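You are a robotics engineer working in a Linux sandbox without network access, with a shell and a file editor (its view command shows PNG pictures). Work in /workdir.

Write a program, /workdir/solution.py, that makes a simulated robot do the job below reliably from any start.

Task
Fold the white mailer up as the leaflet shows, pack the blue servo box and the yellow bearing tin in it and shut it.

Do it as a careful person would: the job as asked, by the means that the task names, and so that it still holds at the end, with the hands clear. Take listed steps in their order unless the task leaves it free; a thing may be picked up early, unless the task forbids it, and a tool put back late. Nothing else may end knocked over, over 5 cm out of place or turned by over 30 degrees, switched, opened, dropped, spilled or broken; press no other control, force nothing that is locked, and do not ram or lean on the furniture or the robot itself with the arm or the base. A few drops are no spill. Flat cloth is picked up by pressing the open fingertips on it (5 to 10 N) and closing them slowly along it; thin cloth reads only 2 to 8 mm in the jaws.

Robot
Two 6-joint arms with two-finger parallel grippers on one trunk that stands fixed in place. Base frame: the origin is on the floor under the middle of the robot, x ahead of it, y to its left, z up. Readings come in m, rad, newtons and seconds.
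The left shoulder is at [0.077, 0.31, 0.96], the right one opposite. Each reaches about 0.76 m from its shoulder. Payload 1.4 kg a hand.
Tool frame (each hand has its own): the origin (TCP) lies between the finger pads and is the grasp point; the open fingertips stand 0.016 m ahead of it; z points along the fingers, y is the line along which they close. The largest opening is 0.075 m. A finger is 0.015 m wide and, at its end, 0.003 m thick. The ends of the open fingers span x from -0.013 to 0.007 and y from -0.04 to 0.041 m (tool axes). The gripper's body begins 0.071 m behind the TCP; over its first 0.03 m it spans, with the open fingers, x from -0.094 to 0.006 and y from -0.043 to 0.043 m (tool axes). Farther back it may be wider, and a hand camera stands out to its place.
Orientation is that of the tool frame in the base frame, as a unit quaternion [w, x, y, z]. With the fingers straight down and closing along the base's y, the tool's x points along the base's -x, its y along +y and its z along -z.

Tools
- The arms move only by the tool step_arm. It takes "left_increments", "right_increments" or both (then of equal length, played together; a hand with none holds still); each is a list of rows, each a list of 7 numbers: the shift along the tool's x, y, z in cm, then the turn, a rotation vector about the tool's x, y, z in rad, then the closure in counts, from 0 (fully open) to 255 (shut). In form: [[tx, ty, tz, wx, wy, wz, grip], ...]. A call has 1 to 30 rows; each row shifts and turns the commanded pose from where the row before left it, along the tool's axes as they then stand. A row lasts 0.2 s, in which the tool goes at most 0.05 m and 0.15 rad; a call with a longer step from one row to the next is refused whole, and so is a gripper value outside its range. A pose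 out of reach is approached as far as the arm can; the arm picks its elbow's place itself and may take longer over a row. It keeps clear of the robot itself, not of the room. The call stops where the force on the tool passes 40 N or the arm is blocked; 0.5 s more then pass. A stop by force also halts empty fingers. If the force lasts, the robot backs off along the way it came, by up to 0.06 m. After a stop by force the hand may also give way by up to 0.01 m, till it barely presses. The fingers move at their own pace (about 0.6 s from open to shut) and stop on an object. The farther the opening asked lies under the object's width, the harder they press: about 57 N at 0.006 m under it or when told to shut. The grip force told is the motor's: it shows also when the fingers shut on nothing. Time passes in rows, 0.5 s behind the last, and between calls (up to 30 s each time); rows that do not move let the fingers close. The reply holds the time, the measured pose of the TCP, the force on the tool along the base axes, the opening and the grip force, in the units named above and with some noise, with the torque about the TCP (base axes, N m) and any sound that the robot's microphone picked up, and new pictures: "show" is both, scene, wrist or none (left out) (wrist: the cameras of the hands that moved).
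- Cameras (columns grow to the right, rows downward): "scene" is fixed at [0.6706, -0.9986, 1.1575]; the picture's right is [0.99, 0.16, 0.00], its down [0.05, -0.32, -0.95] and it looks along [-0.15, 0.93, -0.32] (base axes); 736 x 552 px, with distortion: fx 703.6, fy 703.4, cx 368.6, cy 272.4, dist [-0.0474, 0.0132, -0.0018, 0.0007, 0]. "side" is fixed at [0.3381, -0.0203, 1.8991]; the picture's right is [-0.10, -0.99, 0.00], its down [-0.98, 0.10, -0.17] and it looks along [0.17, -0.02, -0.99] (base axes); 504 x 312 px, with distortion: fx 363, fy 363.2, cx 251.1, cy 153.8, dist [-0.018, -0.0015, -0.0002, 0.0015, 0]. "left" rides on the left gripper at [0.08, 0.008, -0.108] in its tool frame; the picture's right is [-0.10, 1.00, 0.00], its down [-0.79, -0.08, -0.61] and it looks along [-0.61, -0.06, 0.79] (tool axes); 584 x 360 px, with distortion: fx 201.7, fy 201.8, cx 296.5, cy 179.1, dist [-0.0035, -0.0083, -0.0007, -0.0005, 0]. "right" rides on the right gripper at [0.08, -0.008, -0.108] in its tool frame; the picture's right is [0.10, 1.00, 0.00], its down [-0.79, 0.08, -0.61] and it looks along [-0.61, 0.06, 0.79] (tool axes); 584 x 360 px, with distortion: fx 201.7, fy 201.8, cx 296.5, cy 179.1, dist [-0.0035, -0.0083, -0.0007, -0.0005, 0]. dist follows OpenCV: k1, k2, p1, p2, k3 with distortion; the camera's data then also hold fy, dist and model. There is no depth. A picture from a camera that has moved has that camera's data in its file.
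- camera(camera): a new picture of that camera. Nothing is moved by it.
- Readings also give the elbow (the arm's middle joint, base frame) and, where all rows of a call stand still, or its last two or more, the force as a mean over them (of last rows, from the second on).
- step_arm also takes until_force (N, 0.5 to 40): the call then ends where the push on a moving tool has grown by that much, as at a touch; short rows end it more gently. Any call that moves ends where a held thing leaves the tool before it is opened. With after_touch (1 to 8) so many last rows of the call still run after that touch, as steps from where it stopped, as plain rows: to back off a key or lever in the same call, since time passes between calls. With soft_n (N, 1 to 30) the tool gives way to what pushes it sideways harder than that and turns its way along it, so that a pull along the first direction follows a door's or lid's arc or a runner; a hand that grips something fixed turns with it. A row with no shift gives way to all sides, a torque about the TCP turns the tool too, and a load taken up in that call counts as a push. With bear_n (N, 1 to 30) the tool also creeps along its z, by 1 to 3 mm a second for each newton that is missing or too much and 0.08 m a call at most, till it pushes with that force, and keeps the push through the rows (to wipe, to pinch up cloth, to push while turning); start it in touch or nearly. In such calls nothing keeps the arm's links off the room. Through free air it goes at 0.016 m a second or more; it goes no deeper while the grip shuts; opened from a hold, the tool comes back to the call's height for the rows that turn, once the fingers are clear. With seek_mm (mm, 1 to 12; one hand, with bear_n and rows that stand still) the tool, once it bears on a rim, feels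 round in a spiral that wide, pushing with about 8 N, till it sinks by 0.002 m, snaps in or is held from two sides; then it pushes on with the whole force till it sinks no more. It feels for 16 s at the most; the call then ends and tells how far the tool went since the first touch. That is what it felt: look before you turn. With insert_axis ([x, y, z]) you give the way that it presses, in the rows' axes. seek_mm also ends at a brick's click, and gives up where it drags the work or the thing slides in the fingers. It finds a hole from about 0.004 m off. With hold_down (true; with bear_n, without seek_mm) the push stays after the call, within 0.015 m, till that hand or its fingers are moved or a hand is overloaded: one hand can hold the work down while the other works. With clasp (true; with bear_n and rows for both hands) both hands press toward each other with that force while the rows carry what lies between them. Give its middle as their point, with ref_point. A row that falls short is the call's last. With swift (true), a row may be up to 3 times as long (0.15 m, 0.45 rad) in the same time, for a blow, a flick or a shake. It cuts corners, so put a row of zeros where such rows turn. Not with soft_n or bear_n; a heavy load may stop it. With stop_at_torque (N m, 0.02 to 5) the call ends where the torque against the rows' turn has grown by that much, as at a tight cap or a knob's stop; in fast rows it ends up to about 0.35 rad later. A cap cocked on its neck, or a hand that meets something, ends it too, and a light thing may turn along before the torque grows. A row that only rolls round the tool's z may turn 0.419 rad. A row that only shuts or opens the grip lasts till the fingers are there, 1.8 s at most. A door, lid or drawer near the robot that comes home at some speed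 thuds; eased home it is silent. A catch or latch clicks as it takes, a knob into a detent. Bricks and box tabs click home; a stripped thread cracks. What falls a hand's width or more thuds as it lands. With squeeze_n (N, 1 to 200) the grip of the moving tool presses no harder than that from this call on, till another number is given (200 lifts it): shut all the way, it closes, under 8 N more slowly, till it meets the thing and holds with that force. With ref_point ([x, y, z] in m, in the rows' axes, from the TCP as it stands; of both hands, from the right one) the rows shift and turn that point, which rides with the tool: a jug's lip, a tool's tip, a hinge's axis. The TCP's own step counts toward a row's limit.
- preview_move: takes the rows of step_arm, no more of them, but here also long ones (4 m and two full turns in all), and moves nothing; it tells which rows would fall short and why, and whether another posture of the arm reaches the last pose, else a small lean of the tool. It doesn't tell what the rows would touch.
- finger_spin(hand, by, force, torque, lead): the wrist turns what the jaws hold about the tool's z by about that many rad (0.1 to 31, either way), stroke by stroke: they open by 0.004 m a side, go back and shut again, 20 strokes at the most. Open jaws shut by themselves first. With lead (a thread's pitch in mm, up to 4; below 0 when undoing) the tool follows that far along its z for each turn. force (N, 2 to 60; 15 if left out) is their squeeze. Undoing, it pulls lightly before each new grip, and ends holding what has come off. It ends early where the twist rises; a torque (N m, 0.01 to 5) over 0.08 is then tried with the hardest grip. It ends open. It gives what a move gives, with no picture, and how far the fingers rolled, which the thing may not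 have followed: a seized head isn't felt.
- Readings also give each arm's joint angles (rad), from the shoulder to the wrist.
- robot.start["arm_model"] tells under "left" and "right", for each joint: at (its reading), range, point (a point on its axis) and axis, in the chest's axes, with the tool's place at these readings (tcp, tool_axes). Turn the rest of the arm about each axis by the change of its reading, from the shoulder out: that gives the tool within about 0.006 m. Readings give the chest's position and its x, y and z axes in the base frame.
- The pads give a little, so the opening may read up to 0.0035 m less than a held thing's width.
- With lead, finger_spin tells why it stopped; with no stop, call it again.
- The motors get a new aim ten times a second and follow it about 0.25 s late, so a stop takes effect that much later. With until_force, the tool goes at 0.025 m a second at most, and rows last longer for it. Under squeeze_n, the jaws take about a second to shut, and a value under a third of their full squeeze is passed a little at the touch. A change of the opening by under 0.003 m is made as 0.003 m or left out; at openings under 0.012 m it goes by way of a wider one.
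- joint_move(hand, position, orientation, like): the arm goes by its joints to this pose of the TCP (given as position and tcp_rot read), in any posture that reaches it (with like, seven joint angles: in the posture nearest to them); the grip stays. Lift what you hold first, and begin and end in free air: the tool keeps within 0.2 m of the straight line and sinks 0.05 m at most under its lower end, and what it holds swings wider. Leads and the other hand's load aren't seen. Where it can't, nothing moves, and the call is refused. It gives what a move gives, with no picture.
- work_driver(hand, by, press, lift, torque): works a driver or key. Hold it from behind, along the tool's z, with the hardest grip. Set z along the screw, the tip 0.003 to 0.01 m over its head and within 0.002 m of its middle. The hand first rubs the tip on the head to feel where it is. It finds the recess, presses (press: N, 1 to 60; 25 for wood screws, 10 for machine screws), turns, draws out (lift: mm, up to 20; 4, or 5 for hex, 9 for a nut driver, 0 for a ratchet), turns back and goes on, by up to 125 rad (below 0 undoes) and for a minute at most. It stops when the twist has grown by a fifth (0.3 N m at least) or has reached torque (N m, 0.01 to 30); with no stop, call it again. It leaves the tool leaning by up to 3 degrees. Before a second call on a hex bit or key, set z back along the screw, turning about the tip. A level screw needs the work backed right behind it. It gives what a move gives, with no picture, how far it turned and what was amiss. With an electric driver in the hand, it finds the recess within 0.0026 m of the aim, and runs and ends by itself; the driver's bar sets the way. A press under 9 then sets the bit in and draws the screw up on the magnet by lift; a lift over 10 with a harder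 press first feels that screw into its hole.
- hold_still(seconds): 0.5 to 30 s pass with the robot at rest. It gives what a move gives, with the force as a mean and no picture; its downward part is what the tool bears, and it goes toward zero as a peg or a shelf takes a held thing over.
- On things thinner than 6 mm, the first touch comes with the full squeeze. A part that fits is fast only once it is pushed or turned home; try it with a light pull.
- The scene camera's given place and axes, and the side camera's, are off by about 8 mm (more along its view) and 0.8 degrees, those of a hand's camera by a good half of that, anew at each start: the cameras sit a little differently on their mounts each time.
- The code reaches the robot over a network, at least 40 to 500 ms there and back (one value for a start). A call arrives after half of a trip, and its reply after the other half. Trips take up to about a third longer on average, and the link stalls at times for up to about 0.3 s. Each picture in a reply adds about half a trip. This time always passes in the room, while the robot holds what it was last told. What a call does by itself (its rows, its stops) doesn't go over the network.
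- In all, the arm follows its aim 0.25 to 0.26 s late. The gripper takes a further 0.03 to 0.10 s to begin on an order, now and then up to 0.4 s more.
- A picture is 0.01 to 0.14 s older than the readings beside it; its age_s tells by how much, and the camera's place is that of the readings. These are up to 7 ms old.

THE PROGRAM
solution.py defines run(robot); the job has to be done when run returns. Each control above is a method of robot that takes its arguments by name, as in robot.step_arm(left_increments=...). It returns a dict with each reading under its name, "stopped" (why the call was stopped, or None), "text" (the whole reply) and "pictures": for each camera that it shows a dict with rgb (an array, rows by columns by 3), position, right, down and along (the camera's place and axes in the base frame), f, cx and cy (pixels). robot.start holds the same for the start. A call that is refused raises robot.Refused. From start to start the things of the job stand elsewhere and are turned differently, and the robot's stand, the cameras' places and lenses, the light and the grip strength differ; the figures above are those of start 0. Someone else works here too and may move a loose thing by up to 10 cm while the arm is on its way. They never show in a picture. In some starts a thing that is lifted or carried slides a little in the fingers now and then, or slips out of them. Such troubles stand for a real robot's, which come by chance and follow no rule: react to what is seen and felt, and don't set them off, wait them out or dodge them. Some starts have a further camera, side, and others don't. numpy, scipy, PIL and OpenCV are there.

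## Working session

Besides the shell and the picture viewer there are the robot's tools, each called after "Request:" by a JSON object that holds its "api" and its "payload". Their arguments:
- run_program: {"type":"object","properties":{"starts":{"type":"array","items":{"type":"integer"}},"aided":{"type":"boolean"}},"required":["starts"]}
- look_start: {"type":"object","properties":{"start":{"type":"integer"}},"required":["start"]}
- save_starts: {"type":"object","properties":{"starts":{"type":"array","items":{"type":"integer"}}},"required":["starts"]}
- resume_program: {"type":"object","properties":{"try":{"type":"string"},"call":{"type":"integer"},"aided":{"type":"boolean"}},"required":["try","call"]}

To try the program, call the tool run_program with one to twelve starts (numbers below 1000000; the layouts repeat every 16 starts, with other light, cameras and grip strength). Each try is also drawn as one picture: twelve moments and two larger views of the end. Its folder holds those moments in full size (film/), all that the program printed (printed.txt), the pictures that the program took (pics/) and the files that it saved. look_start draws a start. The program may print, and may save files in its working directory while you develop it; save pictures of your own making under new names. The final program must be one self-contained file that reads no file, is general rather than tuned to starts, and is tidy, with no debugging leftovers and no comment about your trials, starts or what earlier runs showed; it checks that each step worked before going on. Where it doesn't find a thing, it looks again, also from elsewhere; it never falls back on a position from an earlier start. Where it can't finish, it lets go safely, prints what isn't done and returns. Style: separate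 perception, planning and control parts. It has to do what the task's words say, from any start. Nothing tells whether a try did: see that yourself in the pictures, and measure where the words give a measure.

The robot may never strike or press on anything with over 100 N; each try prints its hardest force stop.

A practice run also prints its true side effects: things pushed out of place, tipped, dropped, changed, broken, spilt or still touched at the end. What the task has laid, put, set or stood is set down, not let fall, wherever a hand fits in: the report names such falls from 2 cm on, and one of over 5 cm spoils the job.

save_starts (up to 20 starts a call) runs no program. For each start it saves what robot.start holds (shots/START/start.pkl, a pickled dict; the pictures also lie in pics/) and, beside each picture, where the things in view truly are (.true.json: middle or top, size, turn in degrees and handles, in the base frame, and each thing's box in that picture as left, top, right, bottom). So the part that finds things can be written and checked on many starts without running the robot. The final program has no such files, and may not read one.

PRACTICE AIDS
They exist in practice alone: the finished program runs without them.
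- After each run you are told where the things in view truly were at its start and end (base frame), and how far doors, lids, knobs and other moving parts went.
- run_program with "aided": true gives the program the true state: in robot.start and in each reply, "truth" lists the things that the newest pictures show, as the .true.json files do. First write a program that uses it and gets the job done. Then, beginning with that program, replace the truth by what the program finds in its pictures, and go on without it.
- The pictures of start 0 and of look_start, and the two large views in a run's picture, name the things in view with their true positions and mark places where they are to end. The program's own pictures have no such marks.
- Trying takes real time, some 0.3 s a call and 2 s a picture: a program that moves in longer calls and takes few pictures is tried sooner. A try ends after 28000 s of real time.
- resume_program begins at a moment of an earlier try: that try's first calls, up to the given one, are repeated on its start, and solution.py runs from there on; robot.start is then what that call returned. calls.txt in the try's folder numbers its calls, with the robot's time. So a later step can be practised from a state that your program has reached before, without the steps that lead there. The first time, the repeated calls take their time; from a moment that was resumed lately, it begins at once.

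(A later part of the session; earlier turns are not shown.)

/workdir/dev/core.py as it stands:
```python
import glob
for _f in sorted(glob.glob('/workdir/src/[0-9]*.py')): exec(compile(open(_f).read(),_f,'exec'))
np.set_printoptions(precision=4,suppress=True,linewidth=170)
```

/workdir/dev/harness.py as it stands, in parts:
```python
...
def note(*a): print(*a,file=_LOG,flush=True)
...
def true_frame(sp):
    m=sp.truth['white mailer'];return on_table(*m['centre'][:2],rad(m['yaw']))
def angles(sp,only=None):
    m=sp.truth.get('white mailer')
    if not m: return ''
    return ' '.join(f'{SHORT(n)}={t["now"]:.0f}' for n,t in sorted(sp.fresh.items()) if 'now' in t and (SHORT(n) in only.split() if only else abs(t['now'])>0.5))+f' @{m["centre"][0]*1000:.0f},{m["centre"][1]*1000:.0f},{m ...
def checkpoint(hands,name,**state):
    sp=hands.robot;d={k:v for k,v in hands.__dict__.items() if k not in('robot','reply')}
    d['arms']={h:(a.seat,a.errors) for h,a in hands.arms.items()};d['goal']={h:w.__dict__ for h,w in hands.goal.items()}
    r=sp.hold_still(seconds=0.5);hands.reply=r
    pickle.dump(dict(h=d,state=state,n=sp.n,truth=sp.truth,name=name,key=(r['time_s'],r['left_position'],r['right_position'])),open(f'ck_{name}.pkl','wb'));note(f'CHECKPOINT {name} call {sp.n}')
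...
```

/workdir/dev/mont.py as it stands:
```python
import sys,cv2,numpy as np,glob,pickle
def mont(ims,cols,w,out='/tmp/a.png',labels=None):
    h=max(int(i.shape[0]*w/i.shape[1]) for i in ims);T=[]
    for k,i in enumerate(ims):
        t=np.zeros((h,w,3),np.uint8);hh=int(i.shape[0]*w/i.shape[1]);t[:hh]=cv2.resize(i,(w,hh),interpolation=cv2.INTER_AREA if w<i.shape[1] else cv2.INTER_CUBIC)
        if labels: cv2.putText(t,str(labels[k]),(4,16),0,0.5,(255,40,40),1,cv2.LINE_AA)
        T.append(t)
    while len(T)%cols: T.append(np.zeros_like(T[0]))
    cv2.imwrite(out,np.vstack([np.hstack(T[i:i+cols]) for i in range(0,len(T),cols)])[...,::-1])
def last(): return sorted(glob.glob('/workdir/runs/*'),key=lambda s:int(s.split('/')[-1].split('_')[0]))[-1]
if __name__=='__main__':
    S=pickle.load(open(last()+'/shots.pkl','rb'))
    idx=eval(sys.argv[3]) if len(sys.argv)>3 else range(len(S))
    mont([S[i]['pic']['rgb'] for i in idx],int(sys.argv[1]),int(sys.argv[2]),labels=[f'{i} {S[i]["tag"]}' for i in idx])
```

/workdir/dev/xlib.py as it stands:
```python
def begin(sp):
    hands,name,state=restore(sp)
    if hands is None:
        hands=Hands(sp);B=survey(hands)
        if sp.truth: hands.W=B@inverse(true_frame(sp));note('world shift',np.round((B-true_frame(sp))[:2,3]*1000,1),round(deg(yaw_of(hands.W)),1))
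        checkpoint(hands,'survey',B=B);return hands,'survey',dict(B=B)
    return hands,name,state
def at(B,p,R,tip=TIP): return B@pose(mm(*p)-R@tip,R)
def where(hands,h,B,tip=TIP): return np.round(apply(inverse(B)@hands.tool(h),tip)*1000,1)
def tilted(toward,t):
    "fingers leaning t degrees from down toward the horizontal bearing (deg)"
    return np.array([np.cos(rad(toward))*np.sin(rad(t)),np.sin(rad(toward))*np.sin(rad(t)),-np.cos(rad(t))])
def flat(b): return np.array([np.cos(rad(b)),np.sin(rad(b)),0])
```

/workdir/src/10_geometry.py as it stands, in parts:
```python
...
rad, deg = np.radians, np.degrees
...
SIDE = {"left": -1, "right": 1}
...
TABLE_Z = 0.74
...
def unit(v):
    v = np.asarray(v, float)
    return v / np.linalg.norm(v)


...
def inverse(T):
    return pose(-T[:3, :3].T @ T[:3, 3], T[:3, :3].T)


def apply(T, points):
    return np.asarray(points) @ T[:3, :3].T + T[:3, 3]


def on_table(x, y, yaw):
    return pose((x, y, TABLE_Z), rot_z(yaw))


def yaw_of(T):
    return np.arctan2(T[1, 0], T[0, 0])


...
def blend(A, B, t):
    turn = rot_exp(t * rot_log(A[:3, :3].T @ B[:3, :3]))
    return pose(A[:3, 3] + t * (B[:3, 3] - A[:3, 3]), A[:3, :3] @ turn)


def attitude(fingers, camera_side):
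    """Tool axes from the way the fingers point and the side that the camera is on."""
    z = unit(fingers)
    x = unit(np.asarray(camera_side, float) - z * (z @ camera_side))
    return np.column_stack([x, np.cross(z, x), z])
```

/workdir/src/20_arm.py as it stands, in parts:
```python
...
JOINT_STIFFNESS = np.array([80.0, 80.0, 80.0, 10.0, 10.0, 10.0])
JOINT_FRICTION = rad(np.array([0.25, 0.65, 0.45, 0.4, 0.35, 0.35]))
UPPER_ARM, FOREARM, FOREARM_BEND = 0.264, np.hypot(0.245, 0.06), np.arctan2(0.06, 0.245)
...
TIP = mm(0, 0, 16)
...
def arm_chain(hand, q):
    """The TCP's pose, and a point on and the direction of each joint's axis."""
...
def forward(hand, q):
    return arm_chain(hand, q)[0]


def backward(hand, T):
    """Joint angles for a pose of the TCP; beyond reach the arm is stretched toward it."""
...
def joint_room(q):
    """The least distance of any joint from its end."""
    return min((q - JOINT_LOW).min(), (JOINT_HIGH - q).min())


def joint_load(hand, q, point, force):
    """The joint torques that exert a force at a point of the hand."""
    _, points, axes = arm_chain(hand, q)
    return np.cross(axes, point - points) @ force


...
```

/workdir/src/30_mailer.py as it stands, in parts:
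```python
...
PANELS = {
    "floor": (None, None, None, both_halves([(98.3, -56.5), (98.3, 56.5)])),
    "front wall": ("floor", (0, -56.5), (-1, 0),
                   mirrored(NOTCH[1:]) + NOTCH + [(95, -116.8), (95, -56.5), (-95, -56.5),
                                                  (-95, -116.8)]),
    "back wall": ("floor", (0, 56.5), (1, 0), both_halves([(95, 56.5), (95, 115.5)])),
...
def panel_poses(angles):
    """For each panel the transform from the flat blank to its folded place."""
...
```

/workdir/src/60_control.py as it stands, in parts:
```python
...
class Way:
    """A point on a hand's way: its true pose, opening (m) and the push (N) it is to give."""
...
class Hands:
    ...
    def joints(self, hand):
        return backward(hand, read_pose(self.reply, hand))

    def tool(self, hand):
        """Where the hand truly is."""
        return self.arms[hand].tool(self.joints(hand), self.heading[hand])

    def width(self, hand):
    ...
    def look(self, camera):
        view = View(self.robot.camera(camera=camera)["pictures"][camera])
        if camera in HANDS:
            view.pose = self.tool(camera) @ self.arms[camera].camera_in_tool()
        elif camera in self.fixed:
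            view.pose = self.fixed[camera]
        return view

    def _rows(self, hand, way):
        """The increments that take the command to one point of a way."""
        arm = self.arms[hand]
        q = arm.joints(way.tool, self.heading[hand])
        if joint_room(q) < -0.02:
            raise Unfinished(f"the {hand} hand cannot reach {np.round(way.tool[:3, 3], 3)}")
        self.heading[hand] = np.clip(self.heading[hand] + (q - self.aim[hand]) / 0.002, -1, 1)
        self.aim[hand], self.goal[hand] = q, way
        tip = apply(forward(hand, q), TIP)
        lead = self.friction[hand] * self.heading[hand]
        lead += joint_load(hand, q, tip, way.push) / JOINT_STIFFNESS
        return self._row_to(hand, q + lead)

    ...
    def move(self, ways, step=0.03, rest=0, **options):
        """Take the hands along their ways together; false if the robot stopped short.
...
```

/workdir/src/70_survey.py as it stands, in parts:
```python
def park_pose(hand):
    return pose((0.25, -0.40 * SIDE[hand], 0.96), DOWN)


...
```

```bash
cd /workdir; cat > dev/design.py <<'E'
"""offline clearance checks"""
from core import *
from scipy.spatial import cKDTree
def _ring(x0,x1,y0,y1,s,d=5):
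    nx,ny=max(2,int(abs(x1-x0)/d)+1),max(2,int(abs(y1-y0)/d)+1)
    X,Y=np.linspace(x0,x1,nx),np.linspace(y0,y1,ny)
    return [(x,y,s) for x in X for y in(y0,y1)]+[(x,y,s) for x in(x0,x1) for y in Y]
_S=[0,10,25,50,66,75];_X=[-6,-13,-26,-52,-94,-94];_T=[4,5,9,20,25,25]
FINGER=np.array([p for s in np.arange(0,76,3) for p in _ring(np.interp(s,_S,_X),6.5,0,np.interp(s,_S,_T),s,4)],float)
BODY=[p for s in(70,77,85,92,100) for p in _ring(-94,8,-48,48,s,7)]+[(x,y,s) for s in(70,100) for x in range(-90,8,10) for y in range(-40,41,10)]
BODY+=[(-44+30*np.cos(a),30*np.sin(a),s) for s in range(100,215,9) for a in np.arange(0,6.28,.3)]
BODY+=[p for s in(112,120,128,137,145) for p in _ring(72,105,-20,20,s,7)]+[p for s in(122,138) for p in _ring(-15,72,-10,10,s,7)]
BODY=np.array(BODY,float)
def _tool(P): return np.c_[P[:,0],P[:,1],16-P[:,2]]/1000
def cloud(hand,T,w):
    "world points, distance from the tip"
    F=np.vstack([FINGER*[1,s,1]+[0,s*w*500,0] for s in(1,-1)]);P=np.vstack([F,BODY]);out=[apply(T,_tool(P))];s=[P[:,2]]
    q=backward(hand,T);_,pts,ax=arm_chain(hand,q)
    out5=ax[4]*-SIDE[hand]
    for a,b,r in((pts[4]+0.03*out5,pts[4]+0.10*out5,.034),(pts[4]+0.06*out5,pts[3],.034),(pts[3],pts[2],.036)):
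        u=unit(b-a);v=unit(np.cross(u,[.3,.2,1]));c=np.array([a+t*(b-a)+r*(np.cos(k)*v+np.sin(k)*np.cross(u,v)) for t in np.linspace(0,1,int(np.linalg.norm(b-a)/.015)+2) for k in np.arange(0,6.28,.5)])
        out.append(c);s.append(np.full(len(c),300))
    return np.vstack(out),np.concatenate(s),joint_room(q)
def panel_dist(P,name,T):
    L=apply(inverse(T),P)*1000;O=np.array(PANELS[name][3],float);A=O;Bv=np.roll(O,-1,0)-O
    d=L[:,None,:2]-A;t=np.clip((d*Bv).sum(2)/((Bv**2).sum(1)+1e-9),0,1);e=np.linalg.norm(d-t[...,None]*Bv,axis=2).min(1)
    cross=((A[:,1]>L[:,None,1])!=(A[:,1]+Bv[:,1]>L[:,None,1]))&(L[:,None,0]<A[:,0]+Bv[:,0]*(L[:,None,1]-A[:,1])/(Bv[:,1]+1e-12))
    e[cross.sum(1)%2==1]=0
    return np.hypot(e,np.abs(L[:,2]-1.5))-1.5
def clearance(B,ang,tools,contact=(),tip=14):
    """tools {hand:(T,opening)}; contact: names that the fingertips may touch. Returns {what:mm}"""
    poses=panel_poses({k:rad(v) for k,v in ang.items()});out={};C={}
    for h,(T,w) in tools.items():
        P,s,room=cloud(h,T,w);C[h]=P;out[h[0]+':reach']=deg(room)*3
        out[h[0]+':table']=(P[s>tip,2].min()-TABLE_Z)*1000
        out[h[0]+':shelf']=np.maximum(P[:,0]-0.16,np.maximum(P[:,2]-0.9,0.8-P[:,2])).min()*1000
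        for n in PANELS:
            Tn=B@poses[n];O=np.array(PANELS[n][3]);c=apply(Tn,np.r_[O.mean(0),0]/1000)
            m=np.linalg.norm(P-c,axis=1)<np.linalg.norm(O-O.mean(0),axis=1).max()/1000+0.03
            if n in contact: m&=s>tip
            if m.any(): out[h[0]+':'+n]=panel_dist(P[m],n,Tn).min()+(4 if n in contact else 0)
    if len(C)==2: out['hands']=cKDTree(C['left']).query(C['right'],distance_upper_bound=0.06)[0].min()*1000-12
    return out
def worst(c,n=3,below=12): return ', '.join(f'{k} {v:.0f}' for k,v in sorted(c.items(),key=lambda kv:kv[1])[:n] if v<below)
def draw(B,ang,tools,size=420,span=0.62):
    poses=panel_poses({k:rad(v) for k,v in ang.items()});ims=[]
    for (u,v),c in(((0,1),(0,.04)),((0,2),(0,.2)),((1,2),(.04,.2))):
        im=np.full((size,size,3),255,np.uint8);px=lambda P:np.c_[size/2+(P[:,u]-c[0])*size/span,size/2-(P[:,v]-c[1])*size/span].astype(np.int32)
        for h,(T,w) in tools.items():
            p=px(apply(inverse(B),cloud(h,T,w)[0]));p=p[((p>=0)&(p<size)).all(1)];im[p[:,1],p[:,0]]=(255,0,0) if h=='left' else (0,130,0)
        for n in PANELS: O=np.array(PANELS[n][3])/1000;cv2.polylines(im,[px(apply(poses[n],np.c_[O,np.full(len(O),.0015)]))],True,(0,0,0),1)
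        ims.append(im)
    return np.hstack(ims)
E
python3 - <<'E'
import re
p='/workdir/src/20_arm.py';s=open(p).read()
s=s.replace("JOINT_FRICTION = rad","JOINT_FLEX = np.array([0.002, 0.002, 0.001, 0.008, 0.01, 0.008])\nJOINT_FRICTION = rad")
open(p,'w').write(s)
p='/workdir/src/60_control.py';s=open(p).read()
s=s.replace('''        return self.arms[hand].tool(self.joints(hand), self.heading[hand])
''','''        q = self.joints(hand)
        flex = JOINT_FLEX * joint_load(hand, q, self.goal[hand].push)
        return self.arms[hand].tool(q - flex, self.heading[hand])
''')
s=s.replace('''        tip = apply(forward(hand, q), TIP)
        lead = self.friction[hand] * self.heading[hand]
        lead += joint_load(hand, q, tip, way.push) / JOINT_STIFFNESS
''','''        lead = self.friction[hand] * self.heading[hand]
        lead += joint_load(hand, q, way.push) * (1 / JOINT_STIFFNESS + JOINT_FLEX)
''')
open(p,'w').write(s)
p='/workdir/src/20_arm.py';s=open(p).read()
s=s.replace('''def joint_load(hand, q, point, force):
    """The joint torques that exert a force at a point of the hand."""
    _, points, axes = arm_chain(hand, q)
    return np.cross(axes, point - points) @ force''','''def joint_load(hand, q, force):
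    """The joint torques that exert a force with the fingertips."""
    tool, points, axes = arm_chain(hand, q)
    return np.cross(axes, apply(tool, TIP) - points) @ force''')
open(p,'w').write(s)
E
cat >> dev/xlib.py <<'E'
def truthB(hands): return hands.W@true_frame(hands.robot)
def now(sp,n): return sp.truth['white mailer '+n]['now']
E
cat > dev/x.py <<'E'
def drag(hands,hand,B,B2,roll):
    R=attitude([0,0,-1],flat(roll));grip=inverse(B)@at(B,(0,0,3),R)
    hands.move({hand:Way(at(B,(0,0,70),R),0.06)});hands.move({hand:at(B,(0,0,10),R)})
    hands.move({hand:Way(B@grip,push=(0,0,-6))},step=0.004,rest=1)
    hands.move({hand:[Way(blend(B,B2,t)@grip,push=(0,0,-6)) for t in np.linspace(0,1,5)[1:]]},step=0.02,rest=2)
    hands.move({hand:[at(B2,(0,0,10),R),at(B2,(0,0,80),R)]})
def main(sp):
    hands,name,S=begin(sp);B=S['B']
    Q=on_table(0.40,-0.08,0)
    drag(hands,'right',B,Q,-110);note(angles(sp))
    hands.move({'right':park_pose('right')})
    checkpoint(hands,'Q',B=truthB(hands))
    B=truthB(hands);note(B[:3,3],deg(yaw_of(B)))
    RL=attitude(tilted(-90,25),[-1,0,0]);R=attitude([0,0,-1],[-1,0,0]);X=25
    def st(tag): note(tag,where(hands,'left',B),where(hands,'right',B),np.round(B[:3,:3].T@hands.reply['right_contact_force'],1),angles(sp))
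    def W(y,z,P=(0,0,0),R=R): return Way(at(B,(X,y,z),R),0,push=B[:3,:3]@P)
    def H(fy,z=4.5,fz=-14): return Way(at(B,(X,35,z),RL),0,push=B[:3,:3]@(0,fy,fz))
    hands.move({'left':[H(0,70,0),H(0,12,0)],'right':[W(-128,60),W(-128,10)]})
    hands.move({'left':H(0),'right':W(-128,0,(0,0,-1))},step=0.003,rest=1);st('down')
    hands.move({'left':H(-4),'right':W(-120,0,(0,6,-2))},step=0.003,rest=1);st('in')
    TH=(10,20,30,40,50)
    hands.move({'left':[H(-4*np.cos(rad(t))) for t in TH],'right':[W(-60-60*np.cos(rad(t)),60*np.sin(rad(t)),(0,6*np.cos(rad(t))-2*np.sin(rad(t)),2*np.cos(rad(t))-6*np.sin(rad(t)))) for t in TH]},step=0.02);st('up')
    hands.move({'left':H(0),'right':W(-135,40)},step=0.01,rest=1);st('free')
    hands.look('right');hands.look('scene')
E
dev/mk dev/x.py
```

```text
(no output)
```

Request:
{"api": "resume_program", "payload": {"try": "008_start2", "call": 40, "aided": true}}

```text
start 2: the program ran to its end; ended at 113 s after 7 calls; force stops 0; side effects: none; picture: runs/019_start2/film.png
truly, at the start (base frame, m): white mailer middle [0.41, 0.05, 0.741], turned -77.0 degrees; blue servo box middle [0.467, 0.336, 0.75], turned -33.0 degrees; white mailer inside top [0.414, 0.051, 0.743], turned -77.0 degrees; yellow bearing tin middle [0.488, -0.346, 0.748], turned 44.0 degrees; white mailer right front ear middle [0.354, -0.086, 0.741], turned to -0.0 degrees (shut 90.0, open 0.0); white mailer right outer wall middle [0.438, -0.075, 0.741], turned to -0.0 degrees (shut 90.0, open 0.0); white mailer right wall top middle [0.445, -0.107, 0.741], turned to 0.0 degrees (shut 90.0, open 0.0); white mailer right inner wall middle [0.453, -0.138, 0.741], turned to 0.0 degrees (shut 90.0, open 0.0); white mailer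 front wall middle [0.326, 0.031, 0.741], turned to 0.0 degrees (shut 90.0, open 0.0); white mailer right back ear middle [0.519, -0.048, 0.741], turned to 0.0 degrees (shut 90.0, open 0.0); white mailer back wall middle [0.494, 0.069, 0.741], turned to -0.0 degrees (shut 90.0, open 0.0); white mailer left front ear middle [0.301, 0.148, 0.741], turned to -0.0 degrees (shut 90.0, open 0.0); white mailer left outer wall middle [0.381, 0.175, 0.741], turned to -0.0 degrees (shut 90.0, open 0.0); white mailer right lid wing middle [0.601, -0.018, 0.741], turned to 0.0 degrees (shut 90.0, open 0.0); white mailer left inner wall middle [0.367, 0.238, 0.741], turned to 0.0 degrees (shut 90.0, open 0.0); white mailer left wall top middle [0.374, 0.207, 0.741], turned to 0.0 degrees (shut 90.0, open 0.0)
truly, at the end (base frame, m): white mailer middle [0.423, -0.02, 0.742], turned -66.0 degrees; blue servo box middle [0.467, 0.336, 0.75], turned -33.0 degrees; white mailer inside top [0.427, -0.018, 0.743], turned -66.0 degrees; yellow bearing tin middle [0.488, -0.346, 0.748], turned 44.0 degrees; white mailer right front ear middle [0.394, -0.163, 0.742], turned to 0.0 degrees (shut 90.0, open 0.0); white mailer left inner wall middle [0.346, 0.157, 0.742], turned to 0.0 degrees (shut 90.0, open 0.0); white mailer left wall top middle [0.359, 0.128, 0.742], turned to 0.0 degrees (shut 90.0, open 0.0); white mailer right inner wall middle [0.501, -0.196, 0.742], turned to 0.0 degrees (shut 90.0, open 0.0); white mailer right wall top middle [0.488, -0.167, 0.742], turned to 0.0 degrees (shut 90.0, open 0.0); white mailer right outer wall middle [0.475, -0.137, 0.742], turned to 0.0 degrees (shut 90.0, open 0.0); white mailer left outer wall middle [0.372, 0.098, 0.742],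 turned to 0.0 degrees (shut 90.0, open 0.0); white mailer left back ear middle [0.453, 0.124, 0.742], turned to 0.3 degrees (shut 90.0, open 0.0); white mailer front wall middle [0.345, -0.054, 0.742], turned to 0.1 degrees (shut 90.0, open 0.0); white mailer left front ear middle [0.298, 0.056, 0.742], turned to 0.0 degrees (shut 90.0, open 0.0); white mailer left lid wing middle [0.537, 0.149, 0.742], turned to 0.3 degrees (shut 90.0, open 0.0)
truly, parts that move: white mailer right front ear turns from 90 (shut) to 0 (open) degrees: -0 at the start, -0 to -0 on the way, 0 at the end; white mailer right outer wall turns from 90 (shut) to 0 (open) degrees: -0 at the start, -0 to -0 on the way, 0 at the end; white mailer right wall top turns from 90 (shut) to 0 (open) degrees: 0 at the start, 0 to 0 on the way, 0 at the end; white mailer right inner wall turns from 90 (shut) to 0 (open) degrees: 0 at the start, 0 to 0 on the way, 0 at the end; white mailer front wall turns from 90 (shut) to 0 (open) degrees: 0 at the start, 0 to 0.1 on the way, 0.1 at the end; white mailer right back ear turns from 90 (shut) to 0 (open) degrees: 0 at the start, 0 to 0 on the way, 0 at the end; white mailer back wall turns from 90 (shut) to 0 (open) degrees: -0 at the start, -0 to -0 on the way, -0 at the end; white mailer left front ear turns from 90 (shut) to 0 (open) degrees: -0 at the start, -0 to -0 on the way, 0 at the end
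```

```bash
cd /workdir; dev/lg;python3 dev/mont.py 2 600
```

```text
resumed /workdir/runs/008_start2/ck_survey.pkl 0.0004
 @423,-20,-66
CHECKPOINT Q call 47
[0.41 -0.025 0.74 ] -67.13890237652573
Traceback (most recent call last):
 File "solution.py", line 767, in run
 try: main(sp)
 ~~~~^^^^
 File "solution.py", line 803, in main
 hands.move({'left':[H(0,70,0),H(0,12,0)],'right':[W(-128,60),W(-128,10)]})
 ~~~~~~~~~~^^^^^^^^^^^^^^^^^^^^^^^^^^^^^^^^^^^^^^^^^^^^^^^^^^^^^^^^^^^^^^^^
 File "solution.py", line 628, in move
 raise Unfinished(f"the {hand} hand cannot reach {np.round(point.tool[:3, 3], 3)}")
<run_path>.Unfinished: the left hand cannot reach [0.42 0.044 0.849]

calls 47 real 19Traceback (most recent call last):
  File "/workdir/dev/mont.py", line 14, in <module>
    mont([S[i]['pic']['rgb'] for i in idx],int(sys.argv[1]),int(sys.argv[2]),labels=[f'{i} {S[i]["tag"]}' for i in idx])
    ~~~~^^^^^^^^^^^^^^^^^^^^^^^^^^^^^^^^^^^^^^^^^^^^^^^^^^^^^^^^^^^^^^^^^^^^^^^^^^^^^^^^^^^^^^^^^^^^^^^^^^^^^^^^^^^^^^^^
  File "/workdir/dev/mont.py", line 3, in mont
    h=max(int(i.shape[0]*w/i.shape[1]) for i in ims);T=[]
ValueError: max() iterable argument is empty
```

```bash
cd /workdir; ls; ls dev src runs; wc -l src/* dev/*.py
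```

```text
__pycache__
dev
pics
runs
shots
solution.py
src
start0
dev:
__pycache__
bot.py
cam.py
core.py
design.py
flat.py
geo.py
harness.py
k0.py
kin.py
leaf.py
lg
mk
mont.py
summ.py
t1.py
t2.py
t3.py
t4.py
t5.py
t6.py
t7.py
x.py
xlib.py

runs:
002_start0
003_start1
004_start1
005_start1
006_start2
007_start9
008_start2
009_start2
010_start2
011_start2
012_start2
013_start2
014_start2
015_start2
016_start2
017_start2
018_start2
019_start2

src:
10_geometry.py
20_arm.py
30_mailer.py
40_perception.py
60_control.py
70_survey.py
  104 src/10_geometry.py
  125 src/20_arm.py
   88 src/30_mailer.py
  198 src/40_perception.py
  139 src/60_control.py
   60 src/70_survey.py
   61 dev/bot.py
   20 dev/cam.py
    3 dev/core.py
   53 dev/design.py
   39 dev/flat.py
   13 dev/geo.py
   56 dev/harness.py
   17 dev/k0.py
   53 dev/kin.py
    8 dev/leaf.py
   14 dev/mont.py
   18 dev/summ.py
   12 dev/t1.py
   42 dev/t2.py
   32 dev/t3.py
   12 dev/t4.py
   15 dev/t5.py
   30 dev/t6.py
   23 dev/t7.py
   24 dev/x.py
   15 dev/xlib.py
 1274 total
```

```bash
cd /workdir; cat src/10_geometry.py src/20_arm.py src/30_mailer.py
```

```text
import cv2
import numpy as np
from scipy.ndimage import gaussian_filter, map_coordinates
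from scipy.optimize import least_squares
from scipy.spatial.transform import Rotation

# ======================================================================================
# Geometry
# ======================================================================================

rad, deg = np.radians, np.degrees
HANDS = ("left", "right")
SIDE = {"left": -1, "right": 1}
OTHER = {"left": "right", "right": "left"}
TABLE_Z = 0.74


class Unfinished(Exception):
    """The job cannot go on; the message says what is not done."""


def mm(*values):
    return np.array(values, float) / 1000


def unit(v):
    v = np.asarray(v, float)
    return v / np.linalg.norm(v)


def wrap(angle):
    return (angle + np.pi) % (2 * np.pi) - np.pi


def rot_x(a):
    c, s = np.cos(a), np.sin(a)
    return np.array([[1, 0, 0], [0, c, -s], [0, s, c]])


def rot_y(a):
    c, s = np.cos(a), np.sin(a)
    return np.array([[c, 0, s], [0, 1, 0], [-s, 0, c]])


def rot_z(a):
    c, s = np.cos(a), np.sin(a)
    return np.array([[c, -s, 0], [s, c, 0], [0, 0, 1]])


def rot_exp(w):
    return cv2.Rodrigues(np.array(w, float))[0]


def rot_log(R):
    return Rotation.from_matrix(R).as_rotvec()


def pose(p=(0, 0, 0), R=None):
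    """A 4 x 4 rigid transform."""
    T = np.eye(4)
    T[:3, 3] = p
    if R is not None:
        T[:3, :3] = R
    return T


def nudge(v):
    """The small transform given by a shift and a rotation vector."""
    return pose(v[:3], rot_exp(v[3:]))


def inverse(T):
    return pose(-T[:3, :3].T @ T[:3, 3], T[:3, :3].T)


def apply(T, points):
    return np.asarray(points) @ T[:3, :3].T + T[:3, 3]


def on_table(x, y, yaw):
    return pose((x, y, TABLE_Z), rot_z(yaw))


def yaw_of(T):
    return np.arctan2(T[1, 0], T[0, 0])


def gap(A, B):
    """Distance and angle between two poses."""
    return np.linalg.norm(A[:3, 3] - B[:3, 3]), np.linalg.norm(rot_log(A[:3, :3].T @ B[:3, :3]))


def blend(A, B, t):
    turn = rot_exp(t * rot_log(A[:3, :3].T @ B[:3, :3]))
    return pose(A[:3, 3] + t * (B[:3, 3] - A[:3, 3]), A[:3, :3] @ turn)


def attitude(fingers, camera_side):
    """Tool axes from the way the fingers point and the side that the camera is on."""
    z = unit(fingers)
    x = unit(np.asarray(camera_side, float) - z * (z @ camera_side))
    return np.column_stack([x, np.cross(z, x), z])


# ======================================================================================
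# Arm model
# ======================================================================================

DOWN = np.diag([-1.0, 1.0, -1.0])
JOINT_LOW = np.array([-2.583, -1.536, 0.39, -1.536, 0.035, -2.059])
JOINT_HIGH = np.array([3.019, 2.059, 3.054, 1.536, 3.107, 2.059])
JOINT_STIFFNESS = np.array([80.0, 80.0, 80.0, 10.0, 10.0, 10.0])
JOINT_FLEX = np.array([0.002, 0.002, 0.001, 0.008, 0.01, 0.008])
JOINT_FRICTION = rad(np.array([0.25, 0.65, 0.45, 0.4, 0.35, 0.35]))
UPPER_ARM, FOREARM, FOREARM_BEND = 0.264, np.hypot(0.245, 0.06), np.arctan2(0.06, 0.245)
WRIST_LINK = 0.074
WRIST_TO_TCP = mm(44, 0, 166.3)
TIP = mm(0, 0, 16)
OPENING = 0.075


def arm_root(hand):
    return np.array([0.06, -0.3 * SIDE[hand], 0.96])


def arm_chain(hand, q):
    """The TCP's pose, and a point on and the direction of each joint's axis."""
    s, root = SIDE[hand], arm_root(hand)
    R1 = rot_z(s * q[0])
    shoulder = root + 0.02 * R1[:, 0]
    elbow = shoulder + UPPER_ARM * (R1 @ rot_y(q[1]))[:, 2]
    wrist = elbow + FOREARM * (R1 @ rot_y(q[1] + q[2] - FOREARM_BEND))[:, 2]
    R4 = R1 @ rot_y(q[1] + q[2] + q[3] - np.pi)
    centre = wrist - WRIST_LINK * R4[:, 2]
    R5 = R4 @ rot_x(-s * (q[4] - np.pi / 2))
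    R = R5 @ rot_z(-s * q[5]) @ DOWN
    points = np.array([root, shoulder, elbow, wrist, centre, centre])
    axes = np.array([[0, 0, s], R1[:, 1], R1[:, 1], R1[:, 1], -s * R4[:, 0], -s * R5[:, 2]])
    return pose(centre + R @ WRIST_TO_TCP, R), points, axes


def forward(hand, q):
    return arm_chain(hand, q)[0]


def backward(hand, T):
    """Joint angles for a pose of the TCP; beyond reach the arm is stretched toward it."""
    s = SIDE[hand]
    centre = T[:3, 3] - T[:3, :3] @ WRIST_TO_TCP - arm_root(hand)
    swing = np.arctan2(centre[1], centre[0])
    M = rot_z(-swing) @ T[:3, :3] @ DOWN
    pitch, roll = np.arctan2(M[0, 2], M[2, 2]), np.arctan2(M[1, 0], M[1, 1])
    lean = -np.arcsin(np.clip(M[1, 2], -1, 1))
    r = np.hypot(centre[0], centre[1]) - 0.02 + WRIST_LINK * np.sin(pitch)
    z = centre[2] + WRIST_LINK * np.cos(pitch)
    cosine = (r * r + z * z - UPPER_ARM**2 - FOREARM**2) / (2 * UPPER_ARM * FOREARM)
    bend = np.arccos(np.clip(cosine, -1, 1))
    q2 = np.arctan2(r, z) - np.arctan2(FOREARM * np.sin(bend), UPPER_ARM + FOREARM * np.cos(bend))
    q3 = bend + FOREARM_BEND
    return np.array([s * swing, q2, q3, pitch + np.pi - q2 - q3, np.pi / 2 - s * lean, -s * roll])


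def joint_room(q):
    """The least distance of any joint from its end."""
    return min((q - JOINT_LOW).min(), (JOINT_HIGH - q).min())


def joint_load(hand, q, force):
    """The joint torques that exert a force with the fingertips."""
    tool, points, axes = arm_chain(hand, q)
    return np.cross(axes, apply(tool, TIP) - points) @ force


def weight_load(hand, q):
    """The joint torques from the arm's own weight."""
    T, points, axes = arm_chain(hand, q)
    masses = np.array([1.47, 0.98, 0.47, 0.4, 0.6])
    centres = np.array([(points[1] + points[2]) / 2, (points[2] + points[3]) / 2,
                        0.3 * points[3] + 0.7 * points[4],
                        points[4] + 0.03 * T[:3, 2], points[4] + 0.09 * T[:3, 2]])
    borne = np.arange(1, 6)[None, :] >= np.arange(6)[:, None]
    moment = ((centres[None] - points[:, None]) * (borne * masses)[..., None]).sum(1)
    return 9.81 * (axes[:, 1] * moment[:, 0] - axes[:, 0] * moment[:, 1])


class ArmModel:
    """Where a hand and its camera truly are for given motor readings.

    The errors are rows of six: joint offsets, sag per newton metre, gain, the play in
    the gears, the place of the arm's root, and the camera's seat on the hand.
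    """

    SPREAD = np.array([[0.03] * 6,
                       [0.001, 0.002, 0.002, 0.015, 0.015, 0.001],
                       [0.006] * 6,
                       [0.002, 0.001, 0.001, 0.001, 0.001, 0.001],
                       [0.004] * 3 + [0.004] * 3,
                       [0.007] * 3 + [0.008] * 3])
    MIDDLE = np.array([0.6, 1.0, 1.3, 0.9, np.pi / 2, 0.0])

    def __init__(self, hand, seat):
        self.hand, self.seat = hand, seat
        self.errors = np.zeros((6, 6))

    def _joint_error(self, q, heading, load=None):
        offset, sag, gain, play = self.errors[:4]
        load = weight_load(self.hand, q) if load is None else load
        return offset + sag * load + gain * (q - self.MIDDLE) + play * heading

    def _root(self):
        root = pose(arm_root(self.hand))
        return root @ nudge(self.errors[4]) @ inverse(root)

    def tool(self, q, heading=0.0, load=None):
        return self._root() @ forward(self.hand, q + self._joint_error(q, heading, load))

    def camera_in_tool(self):
        return pose(self.errors[5, :3]) @ self.seat @ pose(R=rot_exp(self.errors[5, 3:]))

    def joints(self, T, heading=0.0):
        """The motor readings at which the TCP truly has this pose."""
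        wanted = backward(self.hand, inverse(self._root()) @ T)
        q = wanted - self.errors[0]
        return wanted - self._joint_error(q, heading)

    def reaches(self, T, room=0.03):
        return joint_room(self.joints(T)) > room


# ======================================================================================
# The mailer: its die line in mm, from the middle of the floor, x right, y toward the lid
# ======================================================================================

BOARD = 0.003


def mirrored(outline):
    return [(-x, y) for x, y in outline[::-1]]


def both_halves(half):
    return list(half) + mirrored(half)


def flipped(outline):
    return [(x, -y) for x, y in outline[::-1]]


EAR = [(95, 60.3), (144.7, 60.3), (147.9, 63.5), (147.9, 98.7), (124, 112.3), (95, 114.6)]
WING = [(87.3, 118.7), (101, 122), (112.2, 130.3), (124.7, 143.9), (137.8, 165.2),
        (137.8, 202.2), (87.3, 219.6)]
TUCK = [(83.4, 225.3), (83.4, 258.5), (80.8, 267.5), (73.3, 275.2), (63.5, 277.8)]
NOTCH = [(0, -106), (7.5, -108.5), (11.5, -116.8)]

# name: (parent, a point on the crease, the crease's direction, outline anticlockwise)
PANELS = {
    "floor": (None, None, None, both_halves([(98.3, -56.5), (98.3, 56.5)])),
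    "front wall": ("floor", (0, -56.5), (-1, 0),
                   mirrored(NOTCH[1:]) + NOTCH + [(95, -116.8), (95, -56.5), (-95, -56.5),
                                                  (-95, -116.8)]),
    "back wall": ("floor", (0, 56.5), (1, 0), both_halves([(95, 56.5), (95, 115.5)])),
    "lid": ("back wall", (0, 115.5), (1, 0), both_halves([(87.3, 115.5), (87.3, 225.3)])),
    "tuck flap": ("lid", (0, 225.3), (1, 0), both_halves(TUCK)),
}
for _hand, _s in SIDE.items():
    for _name, _parent, _crease, _outline in (
        ("front ear", "front wall", 95, flipped(EAR)),
        ("back ear", "back wall", 95, EAR),
        ("lid wing", "lid", 87.3, WING),
        ("outer wall", "floor", 98.3, [(98.3, -58.3), (157.3, -58.3), (157.3, 58.3), (98.3, 58.3)]),
        ("wall top", f"{_hand} outer wall", 157.3,
         [(157.3, -54.4), (164.2, -54.4), (164.2, 54.4), (157.3, 54.4)]),
        ("inner wall", f"{_hand} wall top", 164.2,
         [(164.2, -54.4), (222.8, -51.6), (222.8, 51.6), (164.2, 54.4)]),
    ):
        PANELS[f"{_hand} {_name}"] = (_parent, (_s * _crease, 0), (0, -_s),
                                      _outline if _s > 0 else mirrored(_outline))
CREASES = [name for name in PANELS if name != "floor"]


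def panel_poses(angles):
    """For each panel the transform from the flat blank to its folded place."""
    poses = {"floor": np.eye(4)}
    for name in CREASES:
        parent, point, direction, _ = PANELS[name]
        hinge = np.append(mm(*point), BOARD / 2)
        R = rot_exp(np.append(direction, 0) * angles.get(name, 0.0))
        poses[name] = poses[parent] @ pose(hinge - R @ hinge, R)
    return poses


def blank_mask(x, y):
    """Which of these places (m) the flat blank covers."""
    image = np.zeros((1200, 1200), np.uint8)
    for *_, outline in PANELS.values():
        cv2.fillPoly(image, [np.round(np.array(outline) * 2 + 600).astype(np.int32)], 1)
    return map_coordinates(image, [y * 2000 + 600, x * 2000 + 600], order=0) > 0


def blank_rim(step=4.0):
    """Points on the outer rim of the flat blank's upper face, and their outward normals."""
    points, normals = [], []
    for *_, outline in PANELS.values():
        for a, b in zip(np.array(outline), np.roll(outline, -1, 0)):
            length = np.linalg.norm(b - a)
            count = int(length / step) if length > 9 else 0
            for t in (np.arange(count) + 0.5) / max(count, 1):
                points.append((a + t * (b - a)) / 1000)
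                normals.append([(b[1] - a[1]) / length, (a[0] - b[0]) / length])
    points, normals = np.array(points), np.array(normals)
    outside = ~blank_mask(*(points + 0.005 * normals).T)
    at_tab = (abs(points[:, 0]) > 0.22) & (abs(abs(points[:, 1]) - 0.03) < 0.014)
    keep = outside & ~at_tab
    return (np.column_stack([points[keep], np.full(keep.sum(), BOARD)]),
            np.column_stack([normals[keep], np.zeros(keep.sum())]))
```

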